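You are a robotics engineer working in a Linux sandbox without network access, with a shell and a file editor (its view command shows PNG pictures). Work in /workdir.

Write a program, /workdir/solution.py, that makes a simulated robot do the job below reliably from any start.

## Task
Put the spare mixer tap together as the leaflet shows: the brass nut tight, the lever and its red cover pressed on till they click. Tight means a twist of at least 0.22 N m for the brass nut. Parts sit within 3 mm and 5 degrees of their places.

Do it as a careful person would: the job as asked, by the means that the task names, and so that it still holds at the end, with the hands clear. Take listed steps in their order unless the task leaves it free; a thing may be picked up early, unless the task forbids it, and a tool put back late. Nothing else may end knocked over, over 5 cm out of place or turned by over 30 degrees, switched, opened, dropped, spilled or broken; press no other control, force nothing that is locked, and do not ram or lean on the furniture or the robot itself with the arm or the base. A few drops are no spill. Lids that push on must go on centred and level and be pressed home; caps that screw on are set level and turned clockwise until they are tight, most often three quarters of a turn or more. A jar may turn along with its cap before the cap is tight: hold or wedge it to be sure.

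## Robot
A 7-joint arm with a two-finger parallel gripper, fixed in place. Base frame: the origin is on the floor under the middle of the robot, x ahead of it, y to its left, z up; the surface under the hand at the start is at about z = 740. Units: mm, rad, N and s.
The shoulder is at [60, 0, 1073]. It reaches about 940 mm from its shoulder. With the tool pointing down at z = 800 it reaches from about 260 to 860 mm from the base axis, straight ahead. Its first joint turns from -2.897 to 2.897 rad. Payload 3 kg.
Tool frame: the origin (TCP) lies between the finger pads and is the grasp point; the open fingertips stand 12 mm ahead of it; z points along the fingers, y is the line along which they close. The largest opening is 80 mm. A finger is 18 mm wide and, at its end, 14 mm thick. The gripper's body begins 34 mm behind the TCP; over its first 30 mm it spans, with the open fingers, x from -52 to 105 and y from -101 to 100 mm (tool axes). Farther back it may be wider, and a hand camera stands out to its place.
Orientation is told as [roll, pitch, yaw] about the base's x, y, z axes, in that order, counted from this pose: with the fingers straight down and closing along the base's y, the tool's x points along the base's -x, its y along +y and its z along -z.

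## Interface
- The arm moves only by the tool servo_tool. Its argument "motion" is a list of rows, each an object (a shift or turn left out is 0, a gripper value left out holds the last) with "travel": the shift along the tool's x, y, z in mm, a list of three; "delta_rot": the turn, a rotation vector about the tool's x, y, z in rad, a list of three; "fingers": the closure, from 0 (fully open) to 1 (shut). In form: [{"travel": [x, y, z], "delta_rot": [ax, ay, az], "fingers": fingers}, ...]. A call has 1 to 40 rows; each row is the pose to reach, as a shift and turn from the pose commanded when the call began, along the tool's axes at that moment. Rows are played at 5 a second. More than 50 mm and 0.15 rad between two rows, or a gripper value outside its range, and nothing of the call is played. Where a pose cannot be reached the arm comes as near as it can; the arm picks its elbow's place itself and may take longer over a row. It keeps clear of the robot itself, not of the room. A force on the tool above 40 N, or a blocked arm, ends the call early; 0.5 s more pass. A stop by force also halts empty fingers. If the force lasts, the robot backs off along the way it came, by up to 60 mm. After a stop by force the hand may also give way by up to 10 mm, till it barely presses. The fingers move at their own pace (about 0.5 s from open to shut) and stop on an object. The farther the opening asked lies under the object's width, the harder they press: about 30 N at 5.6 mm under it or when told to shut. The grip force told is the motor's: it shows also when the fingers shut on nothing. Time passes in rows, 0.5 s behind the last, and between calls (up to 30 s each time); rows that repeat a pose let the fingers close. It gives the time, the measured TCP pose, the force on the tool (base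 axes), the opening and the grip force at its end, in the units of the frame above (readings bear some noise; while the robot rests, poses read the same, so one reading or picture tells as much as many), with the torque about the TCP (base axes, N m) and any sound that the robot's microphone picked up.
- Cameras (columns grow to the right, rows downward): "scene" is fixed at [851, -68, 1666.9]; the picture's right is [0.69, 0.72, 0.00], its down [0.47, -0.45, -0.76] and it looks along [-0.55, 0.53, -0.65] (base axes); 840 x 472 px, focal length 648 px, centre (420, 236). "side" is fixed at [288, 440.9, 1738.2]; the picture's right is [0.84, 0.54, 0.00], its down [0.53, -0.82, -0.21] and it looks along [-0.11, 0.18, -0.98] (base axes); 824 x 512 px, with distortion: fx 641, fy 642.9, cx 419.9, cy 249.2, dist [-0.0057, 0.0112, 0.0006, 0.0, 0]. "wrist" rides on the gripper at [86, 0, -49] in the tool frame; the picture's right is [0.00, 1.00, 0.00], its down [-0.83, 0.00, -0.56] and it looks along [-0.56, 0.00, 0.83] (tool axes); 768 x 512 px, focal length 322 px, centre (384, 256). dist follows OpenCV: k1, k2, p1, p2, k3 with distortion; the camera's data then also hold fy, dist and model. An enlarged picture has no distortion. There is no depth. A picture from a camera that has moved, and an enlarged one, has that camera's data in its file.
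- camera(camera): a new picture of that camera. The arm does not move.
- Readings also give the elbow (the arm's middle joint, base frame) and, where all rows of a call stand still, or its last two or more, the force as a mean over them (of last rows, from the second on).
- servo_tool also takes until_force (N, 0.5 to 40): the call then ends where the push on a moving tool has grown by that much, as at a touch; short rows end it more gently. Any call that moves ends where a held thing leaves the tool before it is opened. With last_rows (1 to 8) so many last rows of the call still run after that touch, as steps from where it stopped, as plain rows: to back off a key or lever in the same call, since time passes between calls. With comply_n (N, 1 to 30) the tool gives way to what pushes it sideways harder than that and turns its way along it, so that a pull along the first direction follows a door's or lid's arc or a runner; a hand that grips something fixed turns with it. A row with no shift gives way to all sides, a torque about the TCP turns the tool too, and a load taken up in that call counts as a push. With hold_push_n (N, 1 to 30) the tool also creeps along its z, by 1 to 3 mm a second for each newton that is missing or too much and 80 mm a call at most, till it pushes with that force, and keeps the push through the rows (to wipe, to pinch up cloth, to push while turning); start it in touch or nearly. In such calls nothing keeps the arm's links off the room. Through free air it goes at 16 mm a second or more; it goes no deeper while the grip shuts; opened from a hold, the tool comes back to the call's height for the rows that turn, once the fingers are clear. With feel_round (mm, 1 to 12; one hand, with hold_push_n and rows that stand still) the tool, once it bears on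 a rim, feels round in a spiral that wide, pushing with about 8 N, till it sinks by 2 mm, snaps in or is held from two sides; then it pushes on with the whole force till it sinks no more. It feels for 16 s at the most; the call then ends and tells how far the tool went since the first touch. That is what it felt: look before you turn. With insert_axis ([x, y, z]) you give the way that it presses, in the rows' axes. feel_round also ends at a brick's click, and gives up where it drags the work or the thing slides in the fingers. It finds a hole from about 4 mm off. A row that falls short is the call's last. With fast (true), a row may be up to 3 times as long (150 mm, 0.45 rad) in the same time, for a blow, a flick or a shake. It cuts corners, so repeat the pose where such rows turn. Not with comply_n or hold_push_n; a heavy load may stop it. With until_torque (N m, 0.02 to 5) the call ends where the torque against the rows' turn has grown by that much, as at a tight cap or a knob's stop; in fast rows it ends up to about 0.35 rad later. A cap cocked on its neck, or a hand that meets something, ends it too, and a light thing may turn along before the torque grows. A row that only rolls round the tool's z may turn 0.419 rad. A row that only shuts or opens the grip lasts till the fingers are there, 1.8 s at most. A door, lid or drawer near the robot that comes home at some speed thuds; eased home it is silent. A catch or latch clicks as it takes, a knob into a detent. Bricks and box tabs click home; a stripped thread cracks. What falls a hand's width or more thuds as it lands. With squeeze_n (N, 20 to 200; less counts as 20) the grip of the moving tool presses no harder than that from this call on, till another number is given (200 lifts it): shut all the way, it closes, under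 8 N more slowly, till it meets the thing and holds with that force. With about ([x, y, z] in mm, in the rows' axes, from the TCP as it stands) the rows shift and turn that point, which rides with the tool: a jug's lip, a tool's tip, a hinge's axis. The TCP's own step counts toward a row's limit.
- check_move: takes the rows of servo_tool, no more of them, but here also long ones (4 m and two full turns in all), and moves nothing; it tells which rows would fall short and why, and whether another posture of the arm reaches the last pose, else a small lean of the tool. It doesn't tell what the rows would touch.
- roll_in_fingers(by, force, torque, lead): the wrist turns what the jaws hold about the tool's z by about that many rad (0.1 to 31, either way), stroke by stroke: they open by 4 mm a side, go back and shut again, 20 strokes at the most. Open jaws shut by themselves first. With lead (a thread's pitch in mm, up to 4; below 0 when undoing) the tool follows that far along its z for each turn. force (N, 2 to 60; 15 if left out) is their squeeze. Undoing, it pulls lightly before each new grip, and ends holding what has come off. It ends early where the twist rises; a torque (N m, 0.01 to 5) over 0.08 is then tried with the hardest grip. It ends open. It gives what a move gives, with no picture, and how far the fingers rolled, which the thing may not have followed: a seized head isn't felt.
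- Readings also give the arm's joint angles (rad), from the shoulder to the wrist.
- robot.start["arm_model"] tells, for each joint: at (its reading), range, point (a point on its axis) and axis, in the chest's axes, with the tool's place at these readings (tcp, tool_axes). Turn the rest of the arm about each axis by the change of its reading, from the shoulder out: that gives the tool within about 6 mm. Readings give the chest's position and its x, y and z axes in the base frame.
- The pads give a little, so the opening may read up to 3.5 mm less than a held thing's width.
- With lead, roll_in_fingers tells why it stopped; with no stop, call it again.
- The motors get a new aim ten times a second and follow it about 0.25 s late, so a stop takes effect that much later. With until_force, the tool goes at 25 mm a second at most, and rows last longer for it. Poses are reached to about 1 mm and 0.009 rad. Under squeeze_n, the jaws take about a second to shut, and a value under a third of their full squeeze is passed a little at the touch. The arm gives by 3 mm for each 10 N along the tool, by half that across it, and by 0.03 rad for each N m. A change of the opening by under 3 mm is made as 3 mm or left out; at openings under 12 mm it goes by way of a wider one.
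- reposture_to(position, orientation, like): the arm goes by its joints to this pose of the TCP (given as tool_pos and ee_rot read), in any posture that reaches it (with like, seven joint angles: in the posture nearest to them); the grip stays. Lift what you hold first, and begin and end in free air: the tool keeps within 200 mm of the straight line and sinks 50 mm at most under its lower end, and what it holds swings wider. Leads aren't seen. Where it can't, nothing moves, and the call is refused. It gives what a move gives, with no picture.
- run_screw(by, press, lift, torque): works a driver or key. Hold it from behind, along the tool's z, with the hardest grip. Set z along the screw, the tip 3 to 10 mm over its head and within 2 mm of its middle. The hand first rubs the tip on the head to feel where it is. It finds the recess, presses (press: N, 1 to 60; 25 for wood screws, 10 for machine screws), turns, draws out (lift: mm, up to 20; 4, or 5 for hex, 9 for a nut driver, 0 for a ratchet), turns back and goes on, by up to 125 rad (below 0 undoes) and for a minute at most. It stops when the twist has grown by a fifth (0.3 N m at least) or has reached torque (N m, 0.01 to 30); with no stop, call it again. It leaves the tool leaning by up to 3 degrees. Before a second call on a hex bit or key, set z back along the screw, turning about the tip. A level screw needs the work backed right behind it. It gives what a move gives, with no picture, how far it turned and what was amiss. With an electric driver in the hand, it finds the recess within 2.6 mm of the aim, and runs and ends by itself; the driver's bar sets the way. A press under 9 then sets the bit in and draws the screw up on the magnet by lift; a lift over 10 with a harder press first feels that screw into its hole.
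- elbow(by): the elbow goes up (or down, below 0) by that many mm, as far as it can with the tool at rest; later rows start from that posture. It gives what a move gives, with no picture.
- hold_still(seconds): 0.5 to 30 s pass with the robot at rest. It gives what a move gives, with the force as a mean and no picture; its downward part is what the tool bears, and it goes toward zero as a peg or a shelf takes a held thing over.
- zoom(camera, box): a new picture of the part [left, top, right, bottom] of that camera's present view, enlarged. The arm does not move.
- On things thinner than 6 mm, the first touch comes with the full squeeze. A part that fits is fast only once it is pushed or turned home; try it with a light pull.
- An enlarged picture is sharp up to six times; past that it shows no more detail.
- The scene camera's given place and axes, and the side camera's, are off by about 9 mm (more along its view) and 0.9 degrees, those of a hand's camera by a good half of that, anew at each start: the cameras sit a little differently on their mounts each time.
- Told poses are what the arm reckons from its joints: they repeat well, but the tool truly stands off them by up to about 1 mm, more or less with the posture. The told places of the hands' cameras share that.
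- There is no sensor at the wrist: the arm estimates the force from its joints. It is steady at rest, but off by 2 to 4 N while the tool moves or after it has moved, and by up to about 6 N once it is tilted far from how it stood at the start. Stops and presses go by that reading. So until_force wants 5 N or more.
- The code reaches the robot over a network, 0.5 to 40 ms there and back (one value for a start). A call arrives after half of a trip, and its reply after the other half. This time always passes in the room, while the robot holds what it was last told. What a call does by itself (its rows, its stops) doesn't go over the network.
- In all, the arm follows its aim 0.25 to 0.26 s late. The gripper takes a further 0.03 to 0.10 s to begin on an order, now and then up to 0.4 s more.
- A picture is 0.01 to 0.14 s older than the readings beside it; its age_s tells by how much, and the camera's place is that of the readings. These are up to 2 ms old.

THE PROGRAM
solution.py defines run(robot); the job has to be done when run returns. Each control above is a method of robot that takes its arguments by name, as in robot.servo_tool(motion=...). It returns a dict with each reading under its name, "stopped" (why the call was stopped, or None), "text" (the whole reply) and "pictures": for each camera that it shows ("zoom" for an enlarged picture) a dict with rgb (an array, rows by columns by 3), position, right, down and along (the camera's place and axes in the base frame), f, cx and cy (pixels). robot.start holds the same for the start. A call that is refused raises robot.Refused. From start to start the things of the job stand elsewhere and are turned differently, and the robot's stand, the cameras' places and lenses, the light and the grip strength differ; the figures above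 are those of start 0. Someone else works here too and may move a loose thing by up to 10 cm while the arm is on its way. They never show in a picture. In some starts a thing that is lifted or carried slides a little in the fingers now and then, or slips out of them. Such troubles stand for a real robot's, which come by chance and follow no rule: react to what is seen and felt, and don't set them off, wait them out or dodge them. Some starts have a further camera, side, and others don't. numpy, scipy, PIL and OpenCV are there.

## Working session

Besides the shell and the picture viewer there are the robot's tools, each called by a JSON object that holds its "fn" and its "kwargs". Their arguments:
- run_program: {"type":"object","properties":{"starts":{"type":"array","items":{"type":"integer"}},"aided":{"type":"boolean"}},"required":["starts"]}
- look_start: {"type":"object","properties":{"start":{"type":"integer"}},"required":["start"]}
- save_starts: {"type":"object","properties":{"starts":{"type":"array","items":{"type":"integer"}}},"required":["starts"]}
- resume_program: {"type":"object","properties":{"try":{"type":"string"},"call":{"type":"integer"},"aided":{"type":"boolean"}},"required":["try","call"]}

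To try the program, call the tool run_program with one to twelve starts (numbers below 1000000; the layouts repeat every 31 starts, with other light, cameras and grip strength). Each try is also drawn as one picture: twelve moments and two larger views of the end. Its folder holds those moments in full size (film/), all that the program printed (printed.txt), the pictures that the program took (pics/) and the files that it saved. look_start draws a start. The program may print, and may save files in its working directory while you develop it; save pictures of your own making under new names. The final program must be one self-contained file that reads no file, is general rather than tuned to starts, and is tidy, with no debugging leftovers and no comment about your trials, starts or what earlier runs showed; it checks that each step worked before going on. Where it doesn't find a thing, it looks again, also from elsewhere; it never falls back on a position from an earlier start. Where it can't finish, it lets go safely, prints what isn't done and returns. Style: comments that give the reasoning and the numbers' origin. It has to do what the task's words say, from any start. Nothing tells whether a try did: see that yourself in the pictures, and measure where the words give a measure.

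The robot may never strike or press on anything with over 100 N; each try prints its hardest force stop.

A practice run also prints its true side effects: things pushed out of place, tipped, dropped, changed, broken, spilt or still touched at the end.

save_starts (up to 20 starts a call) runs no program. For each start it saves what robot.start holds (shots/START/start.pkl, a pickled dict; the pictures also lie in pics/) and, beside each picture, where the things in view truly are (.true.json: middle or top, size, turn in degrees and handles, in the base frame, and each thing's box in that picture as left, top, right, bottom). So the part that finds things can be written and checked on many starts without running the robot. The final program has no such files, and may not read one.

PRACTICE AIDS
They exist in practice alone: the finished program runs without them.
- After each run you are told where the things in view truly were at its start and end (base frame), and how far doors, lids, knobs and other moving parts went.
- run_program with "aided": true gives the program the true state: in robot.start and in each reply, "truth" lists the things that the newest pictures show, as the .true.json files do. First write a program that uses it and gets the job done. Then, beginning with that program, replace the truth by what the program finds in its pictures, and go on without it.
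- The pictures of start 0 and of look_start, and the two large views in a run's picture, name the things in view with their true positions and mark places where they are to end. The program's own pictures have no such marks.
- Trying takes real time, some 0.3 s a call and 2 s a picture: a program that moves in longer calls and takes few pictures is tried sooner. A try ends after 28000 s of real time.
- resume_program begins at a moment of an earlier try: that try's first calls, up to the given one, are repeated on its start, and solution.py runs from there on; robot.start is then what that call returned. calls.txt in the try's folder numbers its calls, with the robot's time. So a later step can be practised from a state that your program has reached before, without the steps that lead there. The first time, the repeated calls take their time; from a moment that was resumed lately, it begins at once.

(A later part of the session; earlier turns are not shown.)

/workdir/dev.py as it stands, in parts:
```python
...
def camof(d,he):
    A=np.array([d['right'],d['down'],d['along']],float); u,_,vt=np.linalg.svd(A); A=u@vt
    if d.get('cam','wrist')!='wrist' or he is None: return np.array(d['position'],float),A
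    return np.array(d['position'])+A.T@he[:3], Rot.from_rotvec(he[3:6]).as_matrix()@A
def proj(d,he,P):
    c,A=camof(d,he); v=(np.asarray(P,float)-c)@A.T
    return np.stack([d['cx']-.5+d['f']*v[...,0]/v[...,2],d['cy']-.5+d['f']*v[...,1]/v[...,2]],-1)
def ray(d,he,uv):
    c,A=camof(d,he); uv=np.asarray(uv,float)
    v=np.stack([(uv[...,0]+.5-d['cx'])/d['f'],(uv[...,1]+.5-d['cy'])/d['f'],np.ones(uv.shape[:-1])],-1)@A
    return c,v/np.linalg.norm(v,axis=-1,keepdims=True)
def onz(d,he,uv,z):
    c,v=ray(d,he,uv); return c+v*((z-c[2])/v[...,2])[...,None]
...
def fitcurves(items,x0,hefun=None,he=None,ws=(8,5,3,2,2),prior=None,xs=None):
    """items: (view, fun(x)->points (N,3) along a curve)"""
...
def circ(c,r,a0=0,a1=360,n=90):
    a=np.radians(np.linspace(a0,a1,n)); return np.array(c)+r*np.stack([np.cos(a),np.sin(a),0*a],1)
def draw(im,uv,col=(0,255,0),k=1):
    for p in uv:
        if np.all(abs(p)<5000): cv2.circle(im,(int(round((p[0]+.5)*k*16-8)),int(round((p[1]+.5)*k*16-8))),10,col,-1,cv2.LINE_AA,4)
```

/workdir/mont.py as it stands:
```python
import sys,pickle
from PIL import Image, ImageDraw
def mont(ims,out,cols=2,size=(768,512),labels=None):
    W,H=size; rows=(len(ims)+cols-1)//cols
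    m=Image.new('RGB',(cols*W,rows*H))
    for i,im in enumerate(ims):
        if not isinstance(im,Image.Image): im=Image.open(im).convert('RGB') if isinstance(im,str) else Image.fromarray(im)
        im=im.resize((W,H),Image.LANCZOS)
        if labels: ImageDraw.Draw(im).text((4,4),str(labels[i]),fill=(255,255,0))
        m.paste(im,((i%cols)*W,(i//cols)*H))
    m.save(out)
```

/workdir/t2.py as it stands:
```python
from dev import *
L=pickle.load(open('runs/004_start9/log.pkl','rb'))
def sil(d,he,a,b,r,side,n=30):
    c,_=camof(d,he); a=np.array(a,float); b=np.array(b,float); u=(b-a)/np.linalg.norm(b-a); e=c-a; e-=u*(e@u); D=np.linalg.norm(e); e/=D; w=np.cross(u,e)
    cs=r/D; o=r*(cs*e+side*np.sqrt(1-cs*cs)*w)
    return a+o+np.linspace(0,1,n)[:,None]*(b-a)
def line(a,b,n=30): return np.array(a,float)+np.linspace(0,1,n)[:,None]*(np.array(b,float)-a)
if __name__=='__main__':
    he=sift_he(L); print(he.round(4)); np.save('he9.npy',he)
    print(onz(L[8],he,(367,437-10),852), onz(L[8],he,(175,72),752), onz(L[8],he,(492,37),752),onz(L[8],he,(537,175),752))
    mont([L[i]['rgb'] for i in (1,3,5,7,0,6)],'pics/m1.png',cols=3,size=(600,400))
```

```bash
cd /workdir; cut -c1-170 runs/005_start9/printed.txt | grep -v "930\.\? *\] ->" | grep -E -v "^go.*w 80" | head -60; python3 -c "
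from mont import *
L=pickle.load(open('runs/005_start9/log.pkl','rb'))
print([(i,d['tag']) for i,d in enumerate(L)])
mont([L[i]['rgb'] for i in (0,1,2,3)],'pics/m1.png')
mont([d['rgb'] for d in L[4:]],'pics/m2.png',cols=4,size=(480,320))
"
```

```text
grip 0.375 49.9 0.0 [-0.6, 1.1, 1.2] None
grip 0.6875 25.1 0.1 [-0.7, 1.2, 1.3] None
grip 1 0.0 22.8 [-0.8, 1.1, 1.3] None
go [400 450 765] -> [399.2, 450.4, 765.3] [-0.002, -0.002, 1.003] F [-1.2, 1.8, -1.5] T [-0.28, -0.07, 0.29] w 0.0 22.5 stop None q [0.99, 0.592, -0.058, 2.133, 0.073, 0.
go [400 450 745] -> [399.6, 450.3, 752.0] [-0.002, -0.002, 1.003] F [-0.4, 2.1, -0.8] T [-0.29, 0.05, 0.55] w 0.0 22.7 stop stopped in row 12: the force on the tool chang
clock: 10.8
tool_pos: [399.6, 450.3, 752.0]
ee_rot: [-0.002, -0.002, 1.003]
wrist_force: [-0.4, 2.1, -0.8]
wrist_torque: [-0.29, 0.05, 0.55]
gripper_width: 0.0
gripper_force: 22.7
joint angles: [0.984, 0.625, -0.052, 2.121, 0.075, 0.396, -0.131]
elbow: [203.1, 206.9, 1280.8]
joints allow a turn about the tool's z of: [2.793, -4.189]
chest position: [-0.1, -0.1, 1073.0]
chest axes: [[1.0, 0.0, 0.0], [0.0, 1.0, 0.0], [0.0, 0.0, 1.0]]
stopped in row 12: the force on the tool changed by as much as was asked; the commanded pose now lies on the row's line, as far along as the tool got
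go [400 450 900] -> [400.3, 449.8, 900.2] [-0.004, -0.002, 1.003] F [1.0, 2.0, -1.7] T [-0.13, -0.13, 0.08] w 79.9 0.0 stop None q [0.988, 0.29, -0.065, 2.169, 0.024, 0.6
17.012428760528564
go [200 474 812] -> [200.1, 474.2, 811.6] [0.003, 0.0, 1.3] F [-1.3, 2.2, -0.6] T [-0.26, -0.21, 0.3] w 79.9 0.0 stop None q [1.206, 0.346, 0.068, 2.409, -0.051, 0.387, 0
go [200 474 757] -> [199.9, 473.4, 756.9] [0.005, -0.002, 1.3] F [0.6, 2.3, 1.1] T [-0.22, 0.09, 0.28] w 79.9 0.0 stop None q [1.216, 0.497, 0.052, 2.372, -0.077, 0.272, 
grip 1 49.5 29.3 [0.3, 2.6, 1.1] None
go [199.9 473.4 816.9] -> [200.4, 473.8, 817.3] [0.005, -0.002, 1.3] F [-1.4, 0.8, -3.9] T [-0.15, -0.07, 0.07] w 49.5 28.8 stop None q [1.19, 0.33, 0.084, 2.412, -0.058,
go [199.9 473.4 757.4] -> [199.4, 473.2, 757.0] [0.005, -0.002, 1.3] F [-0.6, 2.5, -0.1] T [-0.15, -0.09, 0.27] w 49.5 28.9 stop None q [1.206, 0.497, 0.063, 2.374, -0.09
grip 0 80.1 0.1 [-0.1, 2.5, -0.5] None
grip 1 33.7 28.8 [-1.6, 0.2, 7.2] None
go [147.3 707.3 833.3] -> [148.3, 706.6, 828.3] [0.002, 0.005, 1.447] F [-1.6, 1.7, -2.2] T [-0.13, -0.23, -0.01] w 33.7 29.2 stop None q [1.337, 0.812, 0.134, 1.499, -0.
go [147.3 707.3 773.8] -> [146.6, 707.1, 773.5] [0.003, 0.004, 1.447] F [-0.4, 1.3, -1.5] T [-0.06, -0.17, 0.25] w 33.7 29.0 stop None q [1.344, 0.918, 0.127, 1.464, -0.1
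grip 0 80.1 0.0 [-0.5, 1.1, -1.4] None
go [ 26 542 766] -> [25.9, 543.9, 772.1] [0.023, -0.012, 1.454] F [-0.6, 0.2, 12.1] T [-0.07, 0.87, 0.57] w 79.6 0.1 stop None q [1.449, 0.546, 0.159, 2.215, -0.169, 0.37
grip 1 26.6 29.6 [-0.1, 0.2, 12.9] None
go [ 25.9 543.9 832.1] -> [24.7, 542.7, 826.2] [0.0, 0.002, 1.452] F [-0.3, 1.0, -2.1] T [-0.07, -0.12, 0.09] w 26.6 29.3 stop None q [1.44, 0.412, 0.185, 2.238, -0.15, 0
go [ 25.9 543.9 772.6] -> [26.2, 544.2, 773.4] [0.005, 0.0, 1.454] F [-1.2, 2.1, 1.1] T [0.04, 0.08, 0.15] w 26.6 29.1 stop None q [1.456, 0.545, 0.155, 2.204, -0.194, 0.
grip 0 79.9 0.1 [0.3, 0.6, 1.5] None
grip 1 57.0 29.3 [-1.1, 3.7, 0.6] None
go [257.7 766.9 822.3] -> [257.6, 767.8, 822.4] [0.005, -0.002, 1.295] F [0.8, 1.9, -2.5] T [-0.12, 0.05, 0.13] w 57.0 29.2 stop None q [1.265, 1.168, 0.106, 0.855, -0.10
go [257.7 766.9 762.8] -> [258.1, 766.1, 762.7] [0.005, 0.0, 1.295] F [-0.3, 1.4, -1.9] T [-0.11, -0.19, 0.35] w 57.0 29.7 stop None q [1.269, 1.293, 0.105, 0.777, -0.108
grip 0 79.9 0.1 [-0.4, 1.3, -1.6] None
go [257.7 766.9 832.3] -> [257.4, 767.2, 832.3] [0.005, -0.002, 1.295] F [-0.3, 1.9, -1.3] T [-0.09, 0.13, 0.28] w 79.9 0.0 stop None q [1.262, 1.145, 0.113, 0.871, -0.10
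go [355 764 810] -> [328.1, 761.7, 879.1] [0.003, -0.003, 1.25] F [0.0, 2.0, -0.6] T [-0.19, -0.2, 0.2] w 79.9 0.0 stop None q [1.21, 1.326, 0.093, 0.415, -0.087, 1.4, -0
go [355 764 755] -> [335.7, 759.9, 844.8] [-0.004, -0.009, 1.25] F [0.0, 2.1, -1.7] T [-0.21, -0.14, 0.12] w 79.9 0.1 stop None q [1.213, 1.307, 0.035, 0.538, -0.038, 1.2
grip 1 0.0 20.4 [0.1, 2.0, -1.9] None
go [335.7 759.9 904.8] -> [335.1, 760.0, 904.3] [-0.004, -0.01, 1.25] F [-0.6, 1.1, -2.7] T [-0.01, -0.12, 0.18] w 0.0 20.3 stop None q [1.213, 1.236, 0.038, 0.518, -0.04
go [335.7 759.9 845.3] -> [335.8, 759.5, 845.4] [-0.004, -0.009, 1.25] F [-0.3, 1.2, -0.8] T [-0.16, -0.13, 0.18] w 0.0 20.4 stop None q [1.21, 1.29, 0.04, 0.567, -0.044,
grip 0 79.9 0.0 [-0.3, 1.3, -0.7] None
go [335.7 759.9 914.8] -> [336.0, 759.1, 915.0] [-0.004, -0.01, 1.25] F [0.3, 2.3, -2.9] T [-0.32, -0.19, 0.2] w 79.9 0.0 stop None q [1.218, 1.225, 0.014, 0.508, -0.016,
go [231.3 619.  885. ] -> [231.0, 618.7, 884.9] [0.007, 0.0, 1.292] F [-0.3, 2.4, -1.1] T [-0.23, -0.01, 0.23] w 79.9 0.1 stop None q [1.272, 0.51, 0.03, 1.857, -0.01, 0.
grip 1 0.0 23.0 [-0.3, 2.4, -1.2] None
go [231.3 600.  880. ] -> [232.3, 600.4, 879.8] [0.007, -0.002, 1.292] F [0.2, 2.9, -0.3] T [-0.36, 0.11, 0.07] w 0.0 22.3 stop None q [1.262, 0.475, 0.03, 1.932, -0.01, 
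go [231.3 600.  855. ] -> [231.4, 599.8, 866.8] [0.007, 0.0, 1.292] F [-0.8, 1.3, -0.8] T [-0.27, -0.1, 0.1] w 0.0 22.5 stop stopped in row 12: the force on the tool chan
142.1662254333496
[(0, 'fL80'), (1, 'fR80'), (2, 'f50'), (3, 'f25'), (4, 'nut hover'), (5, 'nut held'), (6, 'cart hover'), (7, 'cart held'), (8, 'seal hover'), (9, 'seal held'), (10, 'dome hover'), (11, 'dome held'), (12, 'plinth hover'), (13, 'plinth held'), (14, 'post')]
```

View /workdir/pics/m1.png

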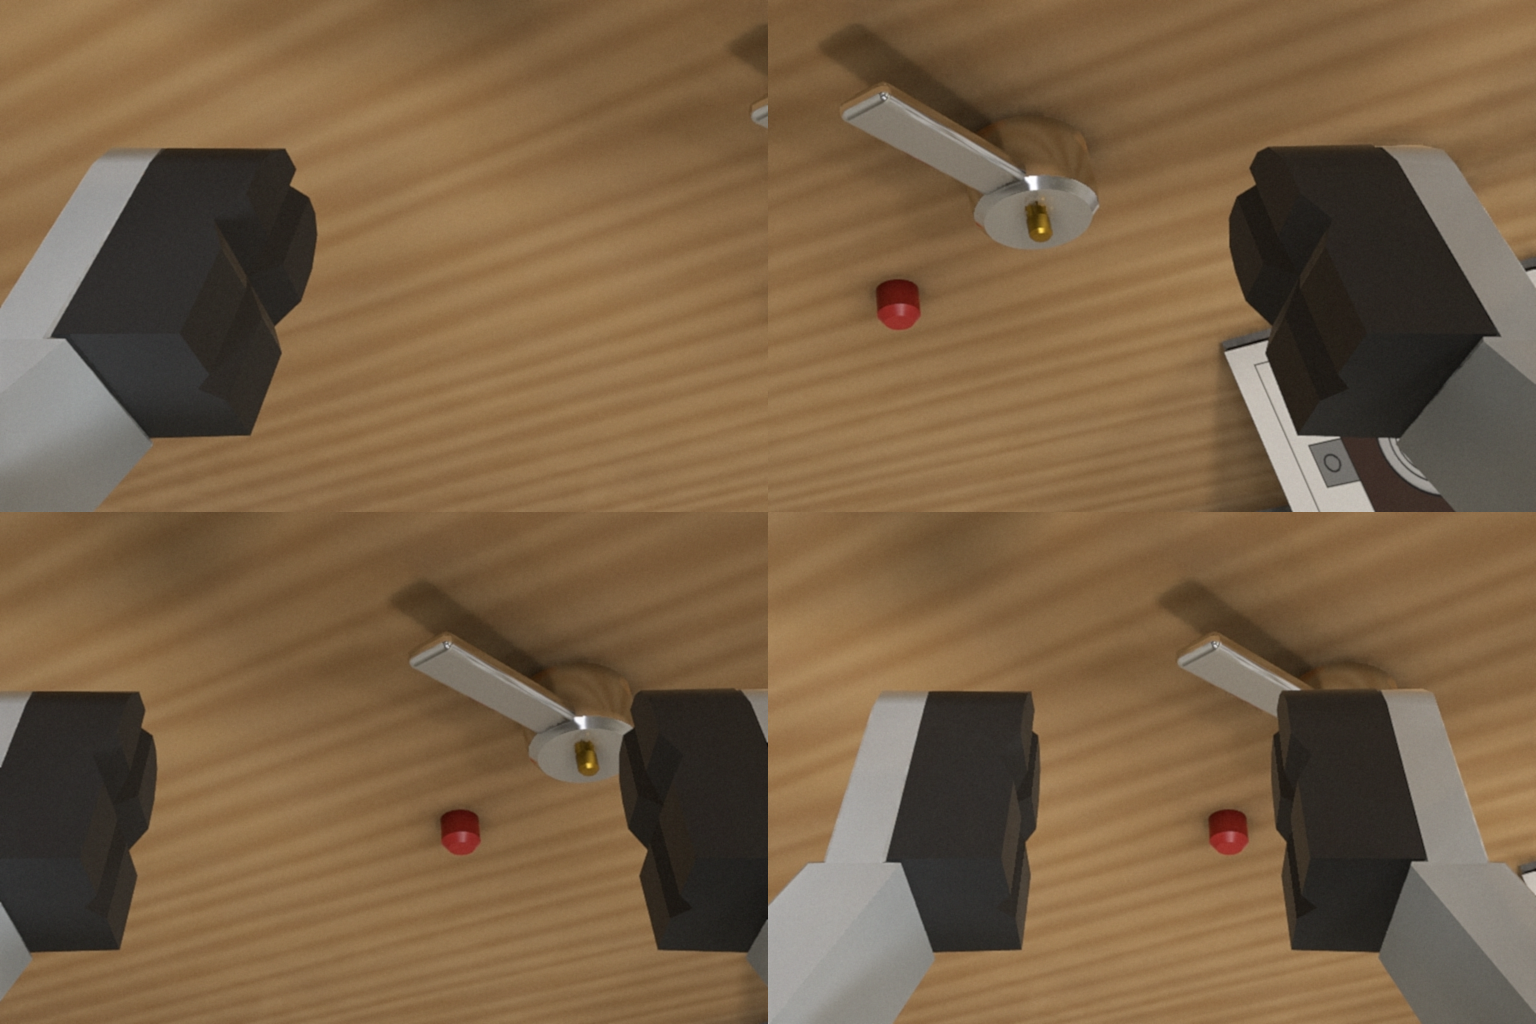

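View /workdir/pics/m2.png

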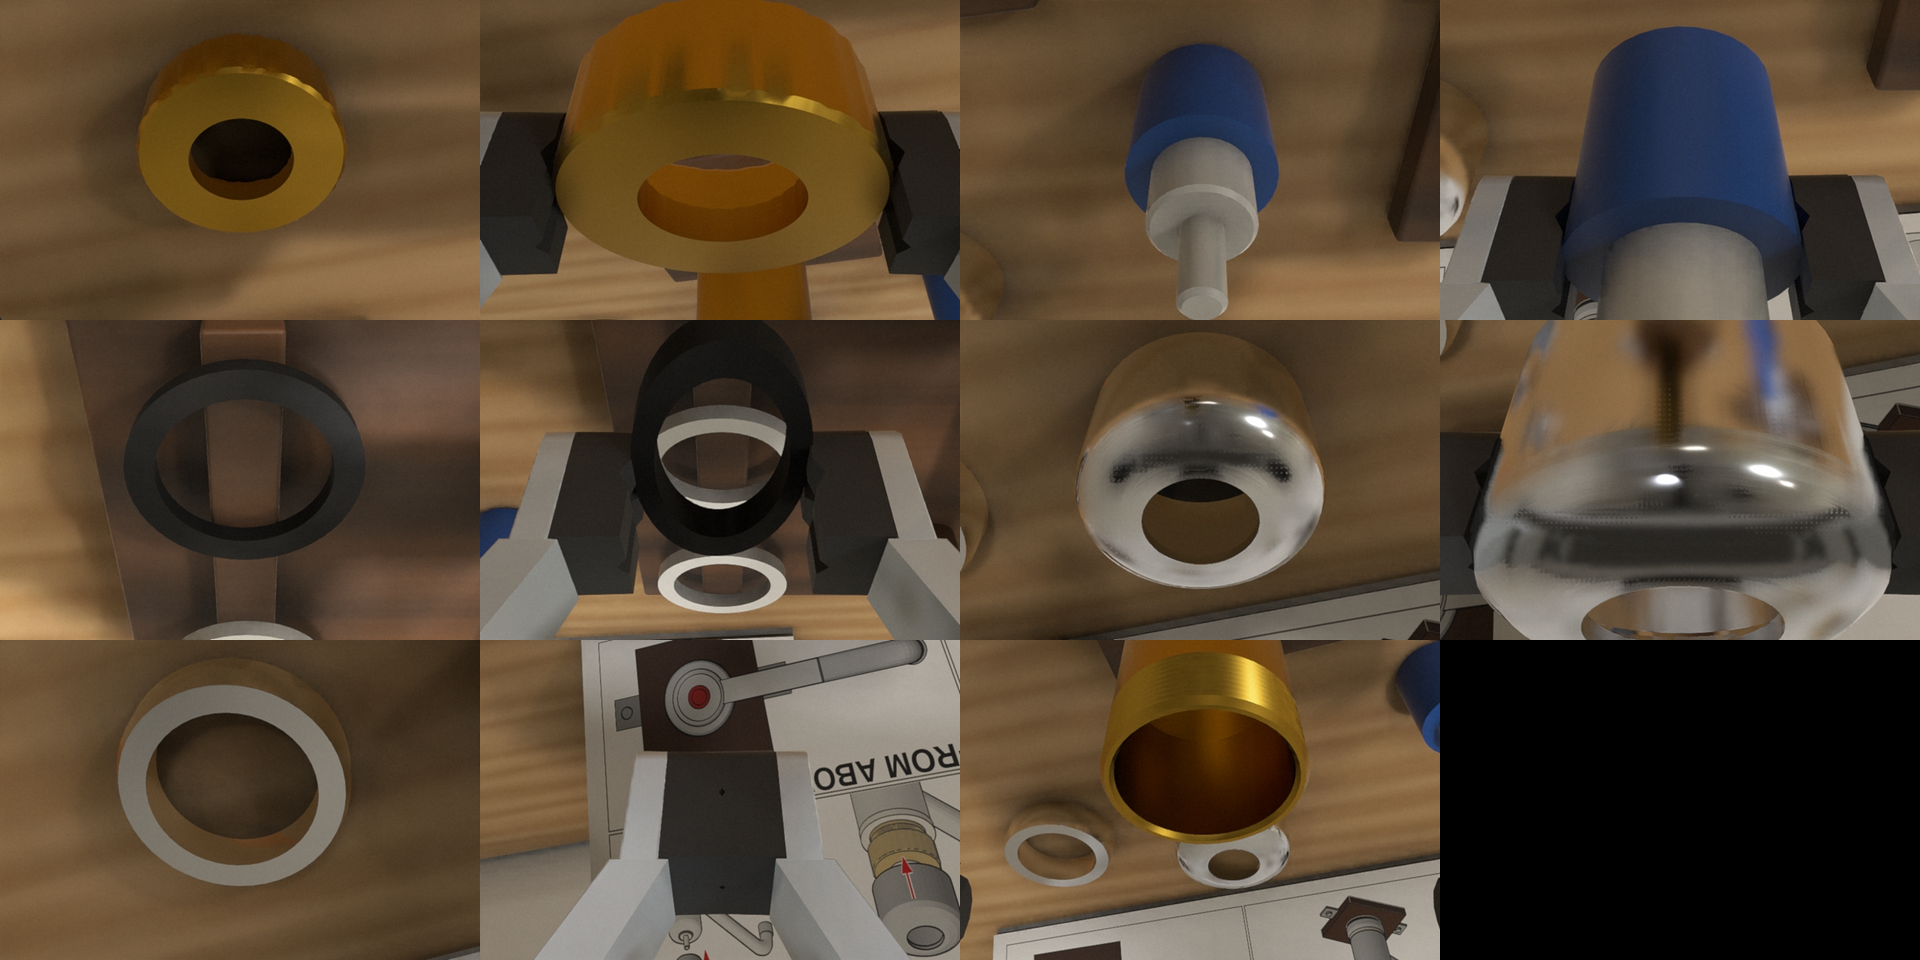

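```bash
cd /workdir; cat > t7.py <<'E'
from dev import *
np.set_printoptions(suppress=True,precision=2,linewidth=200)
def feats(rgb):
    c=np.log(cv2.GaussianBlur(rgb.astype(np.float32),(0,0),.7)+8)
    F=np.dstack([c[...,:2].mean(2),c[...,0]-c[...,2],c[...,1]-.5*(c[...,0]+c[...,2])])
    m=(F[...,1]>.45)&(F[...,1]<1.2)&(abs(F[...,2]-.07)<.1)&(F[...,0]>4.2)
    return F,np.median(F[m],0),m.mean()
ims=[]
for s in range(16):
    st=pickle.load(open(f'shots/{s}/start.pkl','rb')); o=[]
    for c,p in st['pictures'].items():
        F,ref,fr=feats(p['rgb']); o.append(f'{c} {ref} {fr:.2f}')
        if c=='scene' and s in (4,6,10) or c=='side' and s in (2,) or c=='wrist' and s in (3,4):
            D=F-ref; ims.append(np.clip(np.dstack([128+D[...,1]*140,128+D[...,0]*100,128+D[...,2]*400]),0,255).astype(np.uint8))
    print(s,' | '.join(o))
mont(ims,'pics/m1.png',size=(800,480))
L=pickle.load(open('runs/003_start0/log.pkl','rb'))
F,ref,_=feats(L[1]['rgb']); print(ref)
for n,(u,v) in dict(wood=(200,60),shadow=(470,90),plate=(370,170),post=(440,260),thread=(450,312),inside=(455,360),hubtop=(473,433),dome=(150,310),cover=(200,192),blue=(12,365),ring=(742,330),board=(700,300),tab=(300,220),tube=(525,280)).items(): print(n,F[v,u]-ref)
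F,ref,_=feats(L[16]['rgb']); print(ref,F[250,260],F[300,100],F[100,700],F[400,700])
F,ref,_=feats(L[14]['rgb']); print(ref,F[250,300]-ref,F[130,400]-ref)
E
python3 t7.py
```

```text
0 scene [4.89 0.6  0.08] 0.40 | wrist [5.   0.62 0.07] 0.48 | side [4.94 0.59 0.07] 0.61
1 scene [4.92 0.71 0.08] 0.45 | wrist [4.99 0.71 0.1 ] 0.48 | side [4.9  0.71 0.09] 0.55
2 scene [5.06 0.65 0.1 ] 0.37 | wrist [5.12 0.69 0.1 ] 0.55 | side [5.11 0.68 0.09] 0.67
3 scene [4.96 0.62 0.06] 0.35 | wrist [5.01 0.61 0.07] 0.67 | side [4.87 0.68 0.06] 0.58
4 scene [4.84 0.55 0.08] 0.40 | wrist [4.94 0.75 0.08] 0.66 | side [4.82 0.65 0.06] 0.57
5 scene [4.94 0.67 0.09] 0.41 | wrist [4.89 0.6  0.09] 0.42 | side [4.89 0.57 0.08] 0.52
6 scene [5.01 0.55 0.1 ] 0.42 | wrist [5.05 0.6  0.09] 0.45 | side [5.02 0.55 0.09] 0.48
7 scene [4.97 0.69 0.07] 0.40 | wrist [5.01 0.7  0.08] 0.58 | side [4.95 0.62 0.06] 0.58
8 scene [4.96 0.64 0.06] 0.44 | wrist [5.06 0.7  0.06] 0.44 | side [5.11 0.66 0.08] 0.55
9 scene [4.94 0.6  0.07] 0.39 | wrist [4.85 0.6  0.06] 0.53 | side [4.88 0.61 0.07] 0.71
10 scene [5.01 0.64 0.07] 0.39 | wrist [5.16 0.7  0.06] 0.45 | side [5.   0.65 0.07] 0.56
11 scene [4.98 0.6  0.08] 0.45 | wrist [4.94 0.63 0.07] 0.59 | side [4.75 0.63 0.08] 0.60
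12 scene [4.89 0.59 0.08] 0.37 | wrist [4.83 0.69 0.06] 0.40 | side [4.88 0.57 0.08] 0.47
13 scene [5.07 0.64 0.08] 0.46 | wrist [4.97 0.71 0.1 ] 0.50 | side [4.97 0.64 0.09] 0.63
14 scene [4.86 0.59 0.07] 0.34 | wrist [4.98 0.62 0.06] 0.68 | side [4.87 0.53 0.07] 0.55
15 scene [4.97 0.51 0.08] 0.30 | wrist [4.88 0.71 0.1 ] 0.58 | side [4.96 0.59 0.07] 0.51
[4.77 0.63 0.07]
wood [-0.01 -0.04  0.  ]
shadow [-0.31  0.01  0.01]
plate [-0.67 -0.01 -0.04]
post [-0.76  1.27  0.36]
thread [-0.39  0.79  0.35]
inside [-0.63  1.66  0.52]
hubtop [ 0.32 -0.49 -0.04]
dome [-0.1  -0.46 -0.04]
cover [-0.39  0.61 -0.54]
blue [-0.75 -1.52 -0.11]
ring [ 0.67 -0.55 -0.05]
board [-0.92  0.25 -0.02]
tab [ 0.02 -0.49 -0.05]
tube [ 0.26 -0.47 -0.04]
[4.6  0.58 0.01] [ 3.77  0.12 -0.  ] [4.81 0.67 0.07] [4.25 0.48 0.  ] [ 4.93  0.61 -0.01]
[4.78 0.64 0.07] [-0.12  0.85  0.35] [-0.5   0.83  0.21]
```

View /workdir/pics/m1.png

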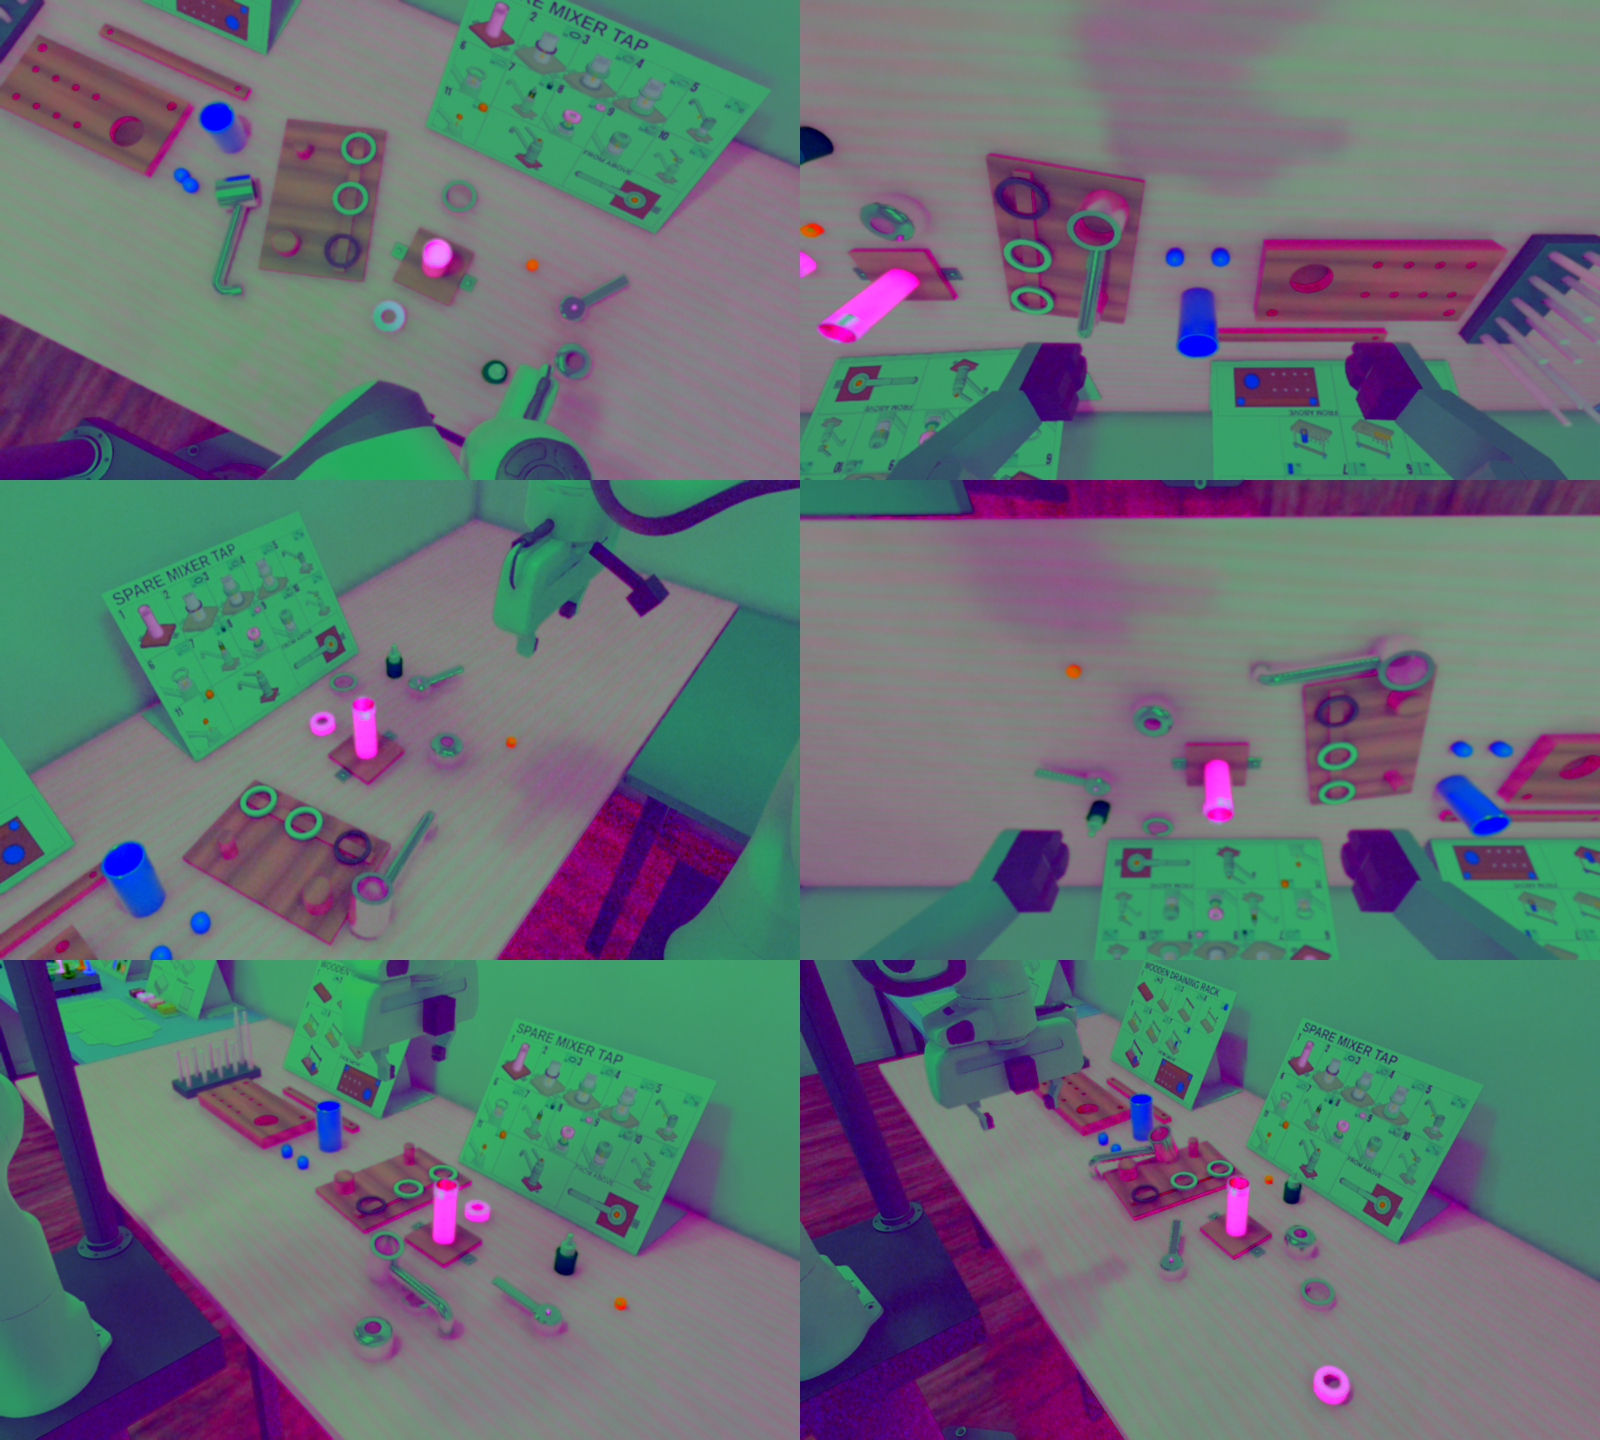

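```bash
cd /workdir; cat > t8.py <<'E'
from t2 import *
np.set_printoptions(suppress=True,precision=4,linewidth=200)
M=pickle.load(open('runs/005_start9/log.pkl','rb'))
A0=np.array([[0,1,0],[-.8264,0,-.563],[-.563,0,.8264]]); A0/=np.linalg.norm(A0,axis=1)[:,None]
for d in M:
    A=np.array([d['right'],d['down'],d['along']]); Rt=A.T@A0
    print(d['tag'],(d['position']-d['p']-Rt@[86,0,-49]).round(2),Rot.from_matrix(d['R'].T@Rt).as_rotvec().round(4),d['w'])
    d['Rt']=Rt; d['pt']=d['position']-Rt@[86,0,-49]
he=np.load('he9.npy')
def T(d,s,P): 
    P=np.array(P,float); P[...,1]=s*(P[...,1]+d['w']/2); return d['pt']+P@d['Rt'].T
obs={'A':[(0,-1,(162,149)),(1,1,(1381-768,147)),(3,-1,(928-768,693-512)),(3,1,(1381-768,690-512))],
'B':[(0,-1,(286,150)),(1,1,(1269-768,147)),(3,-1,(1031-768,692-512)),(3,1,(1281-768,690-512))],
'C':[(0,-1,(52,335)),(1,1,(1499-768,336)),(3,-1,(886-768,861-512)),(3,1,(1426-768,860-512))],
'D':[(0,-1,(180,334)),(1,1,(1368-768,334))],
'E':[(0,-1,(250,434)),(1,1,(1298-768,434)),(3,-1,(1021-768,948-512)),(3,1,(1291-768,948-512))],
'F':[(0,-1,(152,437)),(1,1,(1399-768,437)),(3,-1,(933-768,951-512)),(3,1,(1379-768,951-512))],
'G':[(0,-1,(104,152)),(1,1,(1441-768,150)),(3,-1,(876-768,695-512)),(3,1,(1435-768,691-512))],
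'H':[(3,-1,(824-768,862-512)),(3,1,(1486-768,861-512))]}
N=list(obs)
def res(x):
    return np.concatenate([proj(M[i],x[:6],T(M[i],s,x[6+3*k:9+3*k]))-uv for k,n in enumerate(N) for i,s,uv in obs[n]]+[(x[1:3]-he[1:3])*10,(x[3:4]-he[3:4])*1000])
x=least_squares(res,np.r_[he,np.tile([5,5,0.],len(N))]).x; print(x[:6]); 
for n,p in zip(N,x[6:].reshape(-1,3)): print(n,p.round(2))
print(abs(res(x)).max())
E
python3 t8.py
```

```text
fL80 [ 0.83  0.65 -0.17] [ 0.0013  0.0005 -0.0014] 80.1
fR80 [ 0.74  0.73 -0.17] [ 0.0014  0.0005 -0.0012] 80.1
f50 [ 0.88  0.6  -0.27] [-0.0004  0.0006 -0.0006] 49.9
f25 [ 0.78  0.61 -0.27] [-0.0004  0.0005 -0.0006] 25.1
nut hover [ 0.81  0.4  -0.67] [ 0.0001 -0.0003  0.0005] 79.9
nut held [ 1.01  0.46 -0.07] [0.0017 0.0006 0.0005] 49.5
cart hover [ 1.03  0.72 -0.19] [ 0.001   0.0003 -0.001 ] 80.1
cart held [ 0.85  0.7  -0.33] [0.0008 0.     0.0002] 33.7
seal hover [ 1.1   0.84 -0.17] [ 0.0006  0.0004 -0.0002] 80.1
seal held [ 1.24  0.6  -0.09] [ 0.0007  0.0002 -0.0009] 26.6
dome hover [ 1.04  0.34 -0.11] [ 0.0015  0.001  -0.0003] 80.1
dome held [0.94 0.56 0.09] [ 0.0011  0.0009 -0.0001] 57.0
plinth hover [1.02 0.67 0.46] [ 0.0008 -0.      0.0007] 79.9
plinth held [ 0.88  0.69 -0.07] [-0.      0.0003  0.0004] 0.0
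post [ 1.19  0.76 -0.09] [ 0.0011 -0.0001  0.0001] 79.9
[ 0.2448  1.733  12.1257 -0.0023  0.0059 -0.0042]
A [6.34 9.6  9.03]
B [ 5.09 -0.11  9.88]
C [ 7.44  9.27 -7.13]
D [ 3.3   2.27 -5.07]
E [-9.94  0.01 -6.78]
F [-9.7   8.08 -7.1 ]
G [ 6.19 14.78  8.9 ]
H [ 28.08   6.33 -16.84]
4.5254236121571125
```

```bash
cd /workdir; cat > t9.py <<'E'
from t2 import *
np.set_printoptions(suppress=True,precision=2,linewidth=200)
M=pickle.load(open('runs/005_start9/log.pkl','rb'))
he=np.array([-.3,1.0,11.5,-.0023,.003,-.005])
def prof(d,uvs,c):
    # near/far outline points in the vertical plane through the axis and the camera
    p,v=ray(d,he,np.array(uvs,float)); e=np.r_[p[:2]-c,0]; D=np.linalg.norm(e); e/=D
    return p,v
def rect(d,c,size=(-35,35,738,812),k=10):
    """picture resampled on the vertical plane through the axis that faces the camera"""
    p,_=camof(d,he); e=np.r_[p[:2]-c,0]; e/=np.linalg.norm(e); w=np.array([-e[1],e[0],0])
    a,z=np.meshgrid(np.arange(size[0],size[1],1/k),np.arange(size[3],size[2],-1/k))
    uv=proj(d,he,np.r_[c,0]+a[...,None]*w+z[...,None]*[0,0,1]).astype('f')
    im=cv2.remap(d['rgb'],uv[...,0],uv[...,1],cv2.INTER_CUBIC); return im
def az(d,c):
    p,_=camof(d,he); return np.degrees(np.arctan2(p[1]-c[1],p[0]-c[0]))
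def fitl(d,c,rims,sils,fixz,ws=(14,10,6,4,3,2)):
    # rims: (r,z,a0,a1) relative to the direction of the camera; sils: (r,z0,z1)
    a=az(d,c); n=len(rims)
    x0=np.r_[c,np.array([r[:2] for r in rims]).ravel(),[s[0] for s in sils]]
    items=[(d,lambda x,i=i,r=r:circ([x[0],x[1],x[3+2*i]],x[2+2*i],a+r[2],a+r[3],50)) for i,r in enumerate(rims)]
    items+=[(d,lambda x,i=i,s=s,k=k:sil(d,he,[x[0],x[1],s[1]],[x[0],x[1],s[2]],x[2+2*n+i],k)) for i,s in enumerate(sils) for k in (-1,1)]
    x,st=fitcurves(items,x0,he=he,ws=ws,prior=lambda x:np.array([30*(x[3+2*fixz]-x0[3+2*fixz])]))
    print(d['tag'],x[:2],x[2:2+2*n].reshape(-1,2).tolist().__repr__()[:0],x[2:],[s and s[2] for s in st])
    im=d['rgb'].copy()
    for _,f in items: draw(im,proj(d,he,f(x)))
    return im
ims=[]
k=1.6
c=onz(M[6],he,((1202-960)*k,306*k),808)[:2]
ims.append(fitl(M[6],c,[(3.5,808,0,360),(17.2,740,-60,60),(17.2,777,-100,100),(11,777,-60,60),(11,792,-140,140),(4.5,792,-60,60)],[(17.2,744,772),(11,780,790),(4.5,797,805)],0))
c=onz(M[4],he,(241*k,158*k),757)[:2]
ims.append(fitl(M[4],c,[(12.4,757,0,360),(24.5,757,100,260),(25,740,-50,50),(12.4,753,130,230)],[],0))
c=onz(M[10],he,((1200-960)*k,(521-320)*k),776)[:2]
ims.append(fitl(M[10],c,[(13,776,0,360),(29,740,-60,60)],[(29,742,760)],0))
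c=onz(M[12],he,(232*k,(787-640)*k),754)[:2]
ims.append(fitl(M[12],c,[(21.3,754,0,360),(28.4,754,0,360),(29.5,740,-60,60)],[],0))
c=onz(M[8],he,(244*k,(465-320)*k),765)[:2]
ims.append(fitl(M[8],c,[(28.5,765,80,280),(21.5,765,-80,80),(28.5,760,-60,60),(21.5,760,120,240)],[],0))
c=onz(M[14],he,((1204-960)*k,(770-640)*k),855)[:2]
ims.append(fitl(M[14],c,[(18.5,855,-70,70),(19.7,855,110,250),(20.5,839,-60,60)],[(20.5,841,852)],0))
mont(ims,'pics/m1.png',cols=3,size=(640,427))
mont([L[i]['rgb'] for i in (17,18,19,21,23,22)],'pics/m2.png',cols=3,size=(640,427))
E
python3 t9.py
```

```text
cart hover [148.32 705.1 ]  [  4.58 808.    17.49 742.62  17.39 774.9   11.55 775.04  10.54 791.23   4.42 790.9   17.46  11.58   4.54] [0.16, 0.15, 0.21, 0.06, 0.36, 0.09, 0.15, 0.19, 0.16, 0.24, 0.08, 0.13]
nut hover [201.17 473.77]  [ 12.43 757.    24.68 756.4   25.14 740.3   17.04 745.05] [0.14, 0.13, 0.42, 0.32]
dome hover [259.99 767.1 ]  [ 12.7  776.    29.01 739.59  29.03] [0.13, 0.16, 0.15, 0.07]
plinth hover [357.78 764.66]  [ 21.33 754.    28.28 753.98  29.7  739.95] [0.09, 0.07, 0.13]
seal hover [ 26.87 541.93]  [ 28.75 765.    21.22 758.64  25.99 746.56  21.55 760.19] [0.09, 0.51, 0.55, 0.11]
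post [229.92 612.77]  [ 14.79 855.    16.27 860.71  20.37 846.58  18.94] [0.42, 0.09, 0.49, 0.1, 0.12]/workdir/t2.py:5: RuntimeWarning: invalid value encountered in sqrt
  cs=r/D; o=r*(cs*e+side*np.sqrt(1-cs*cs)*w)
```

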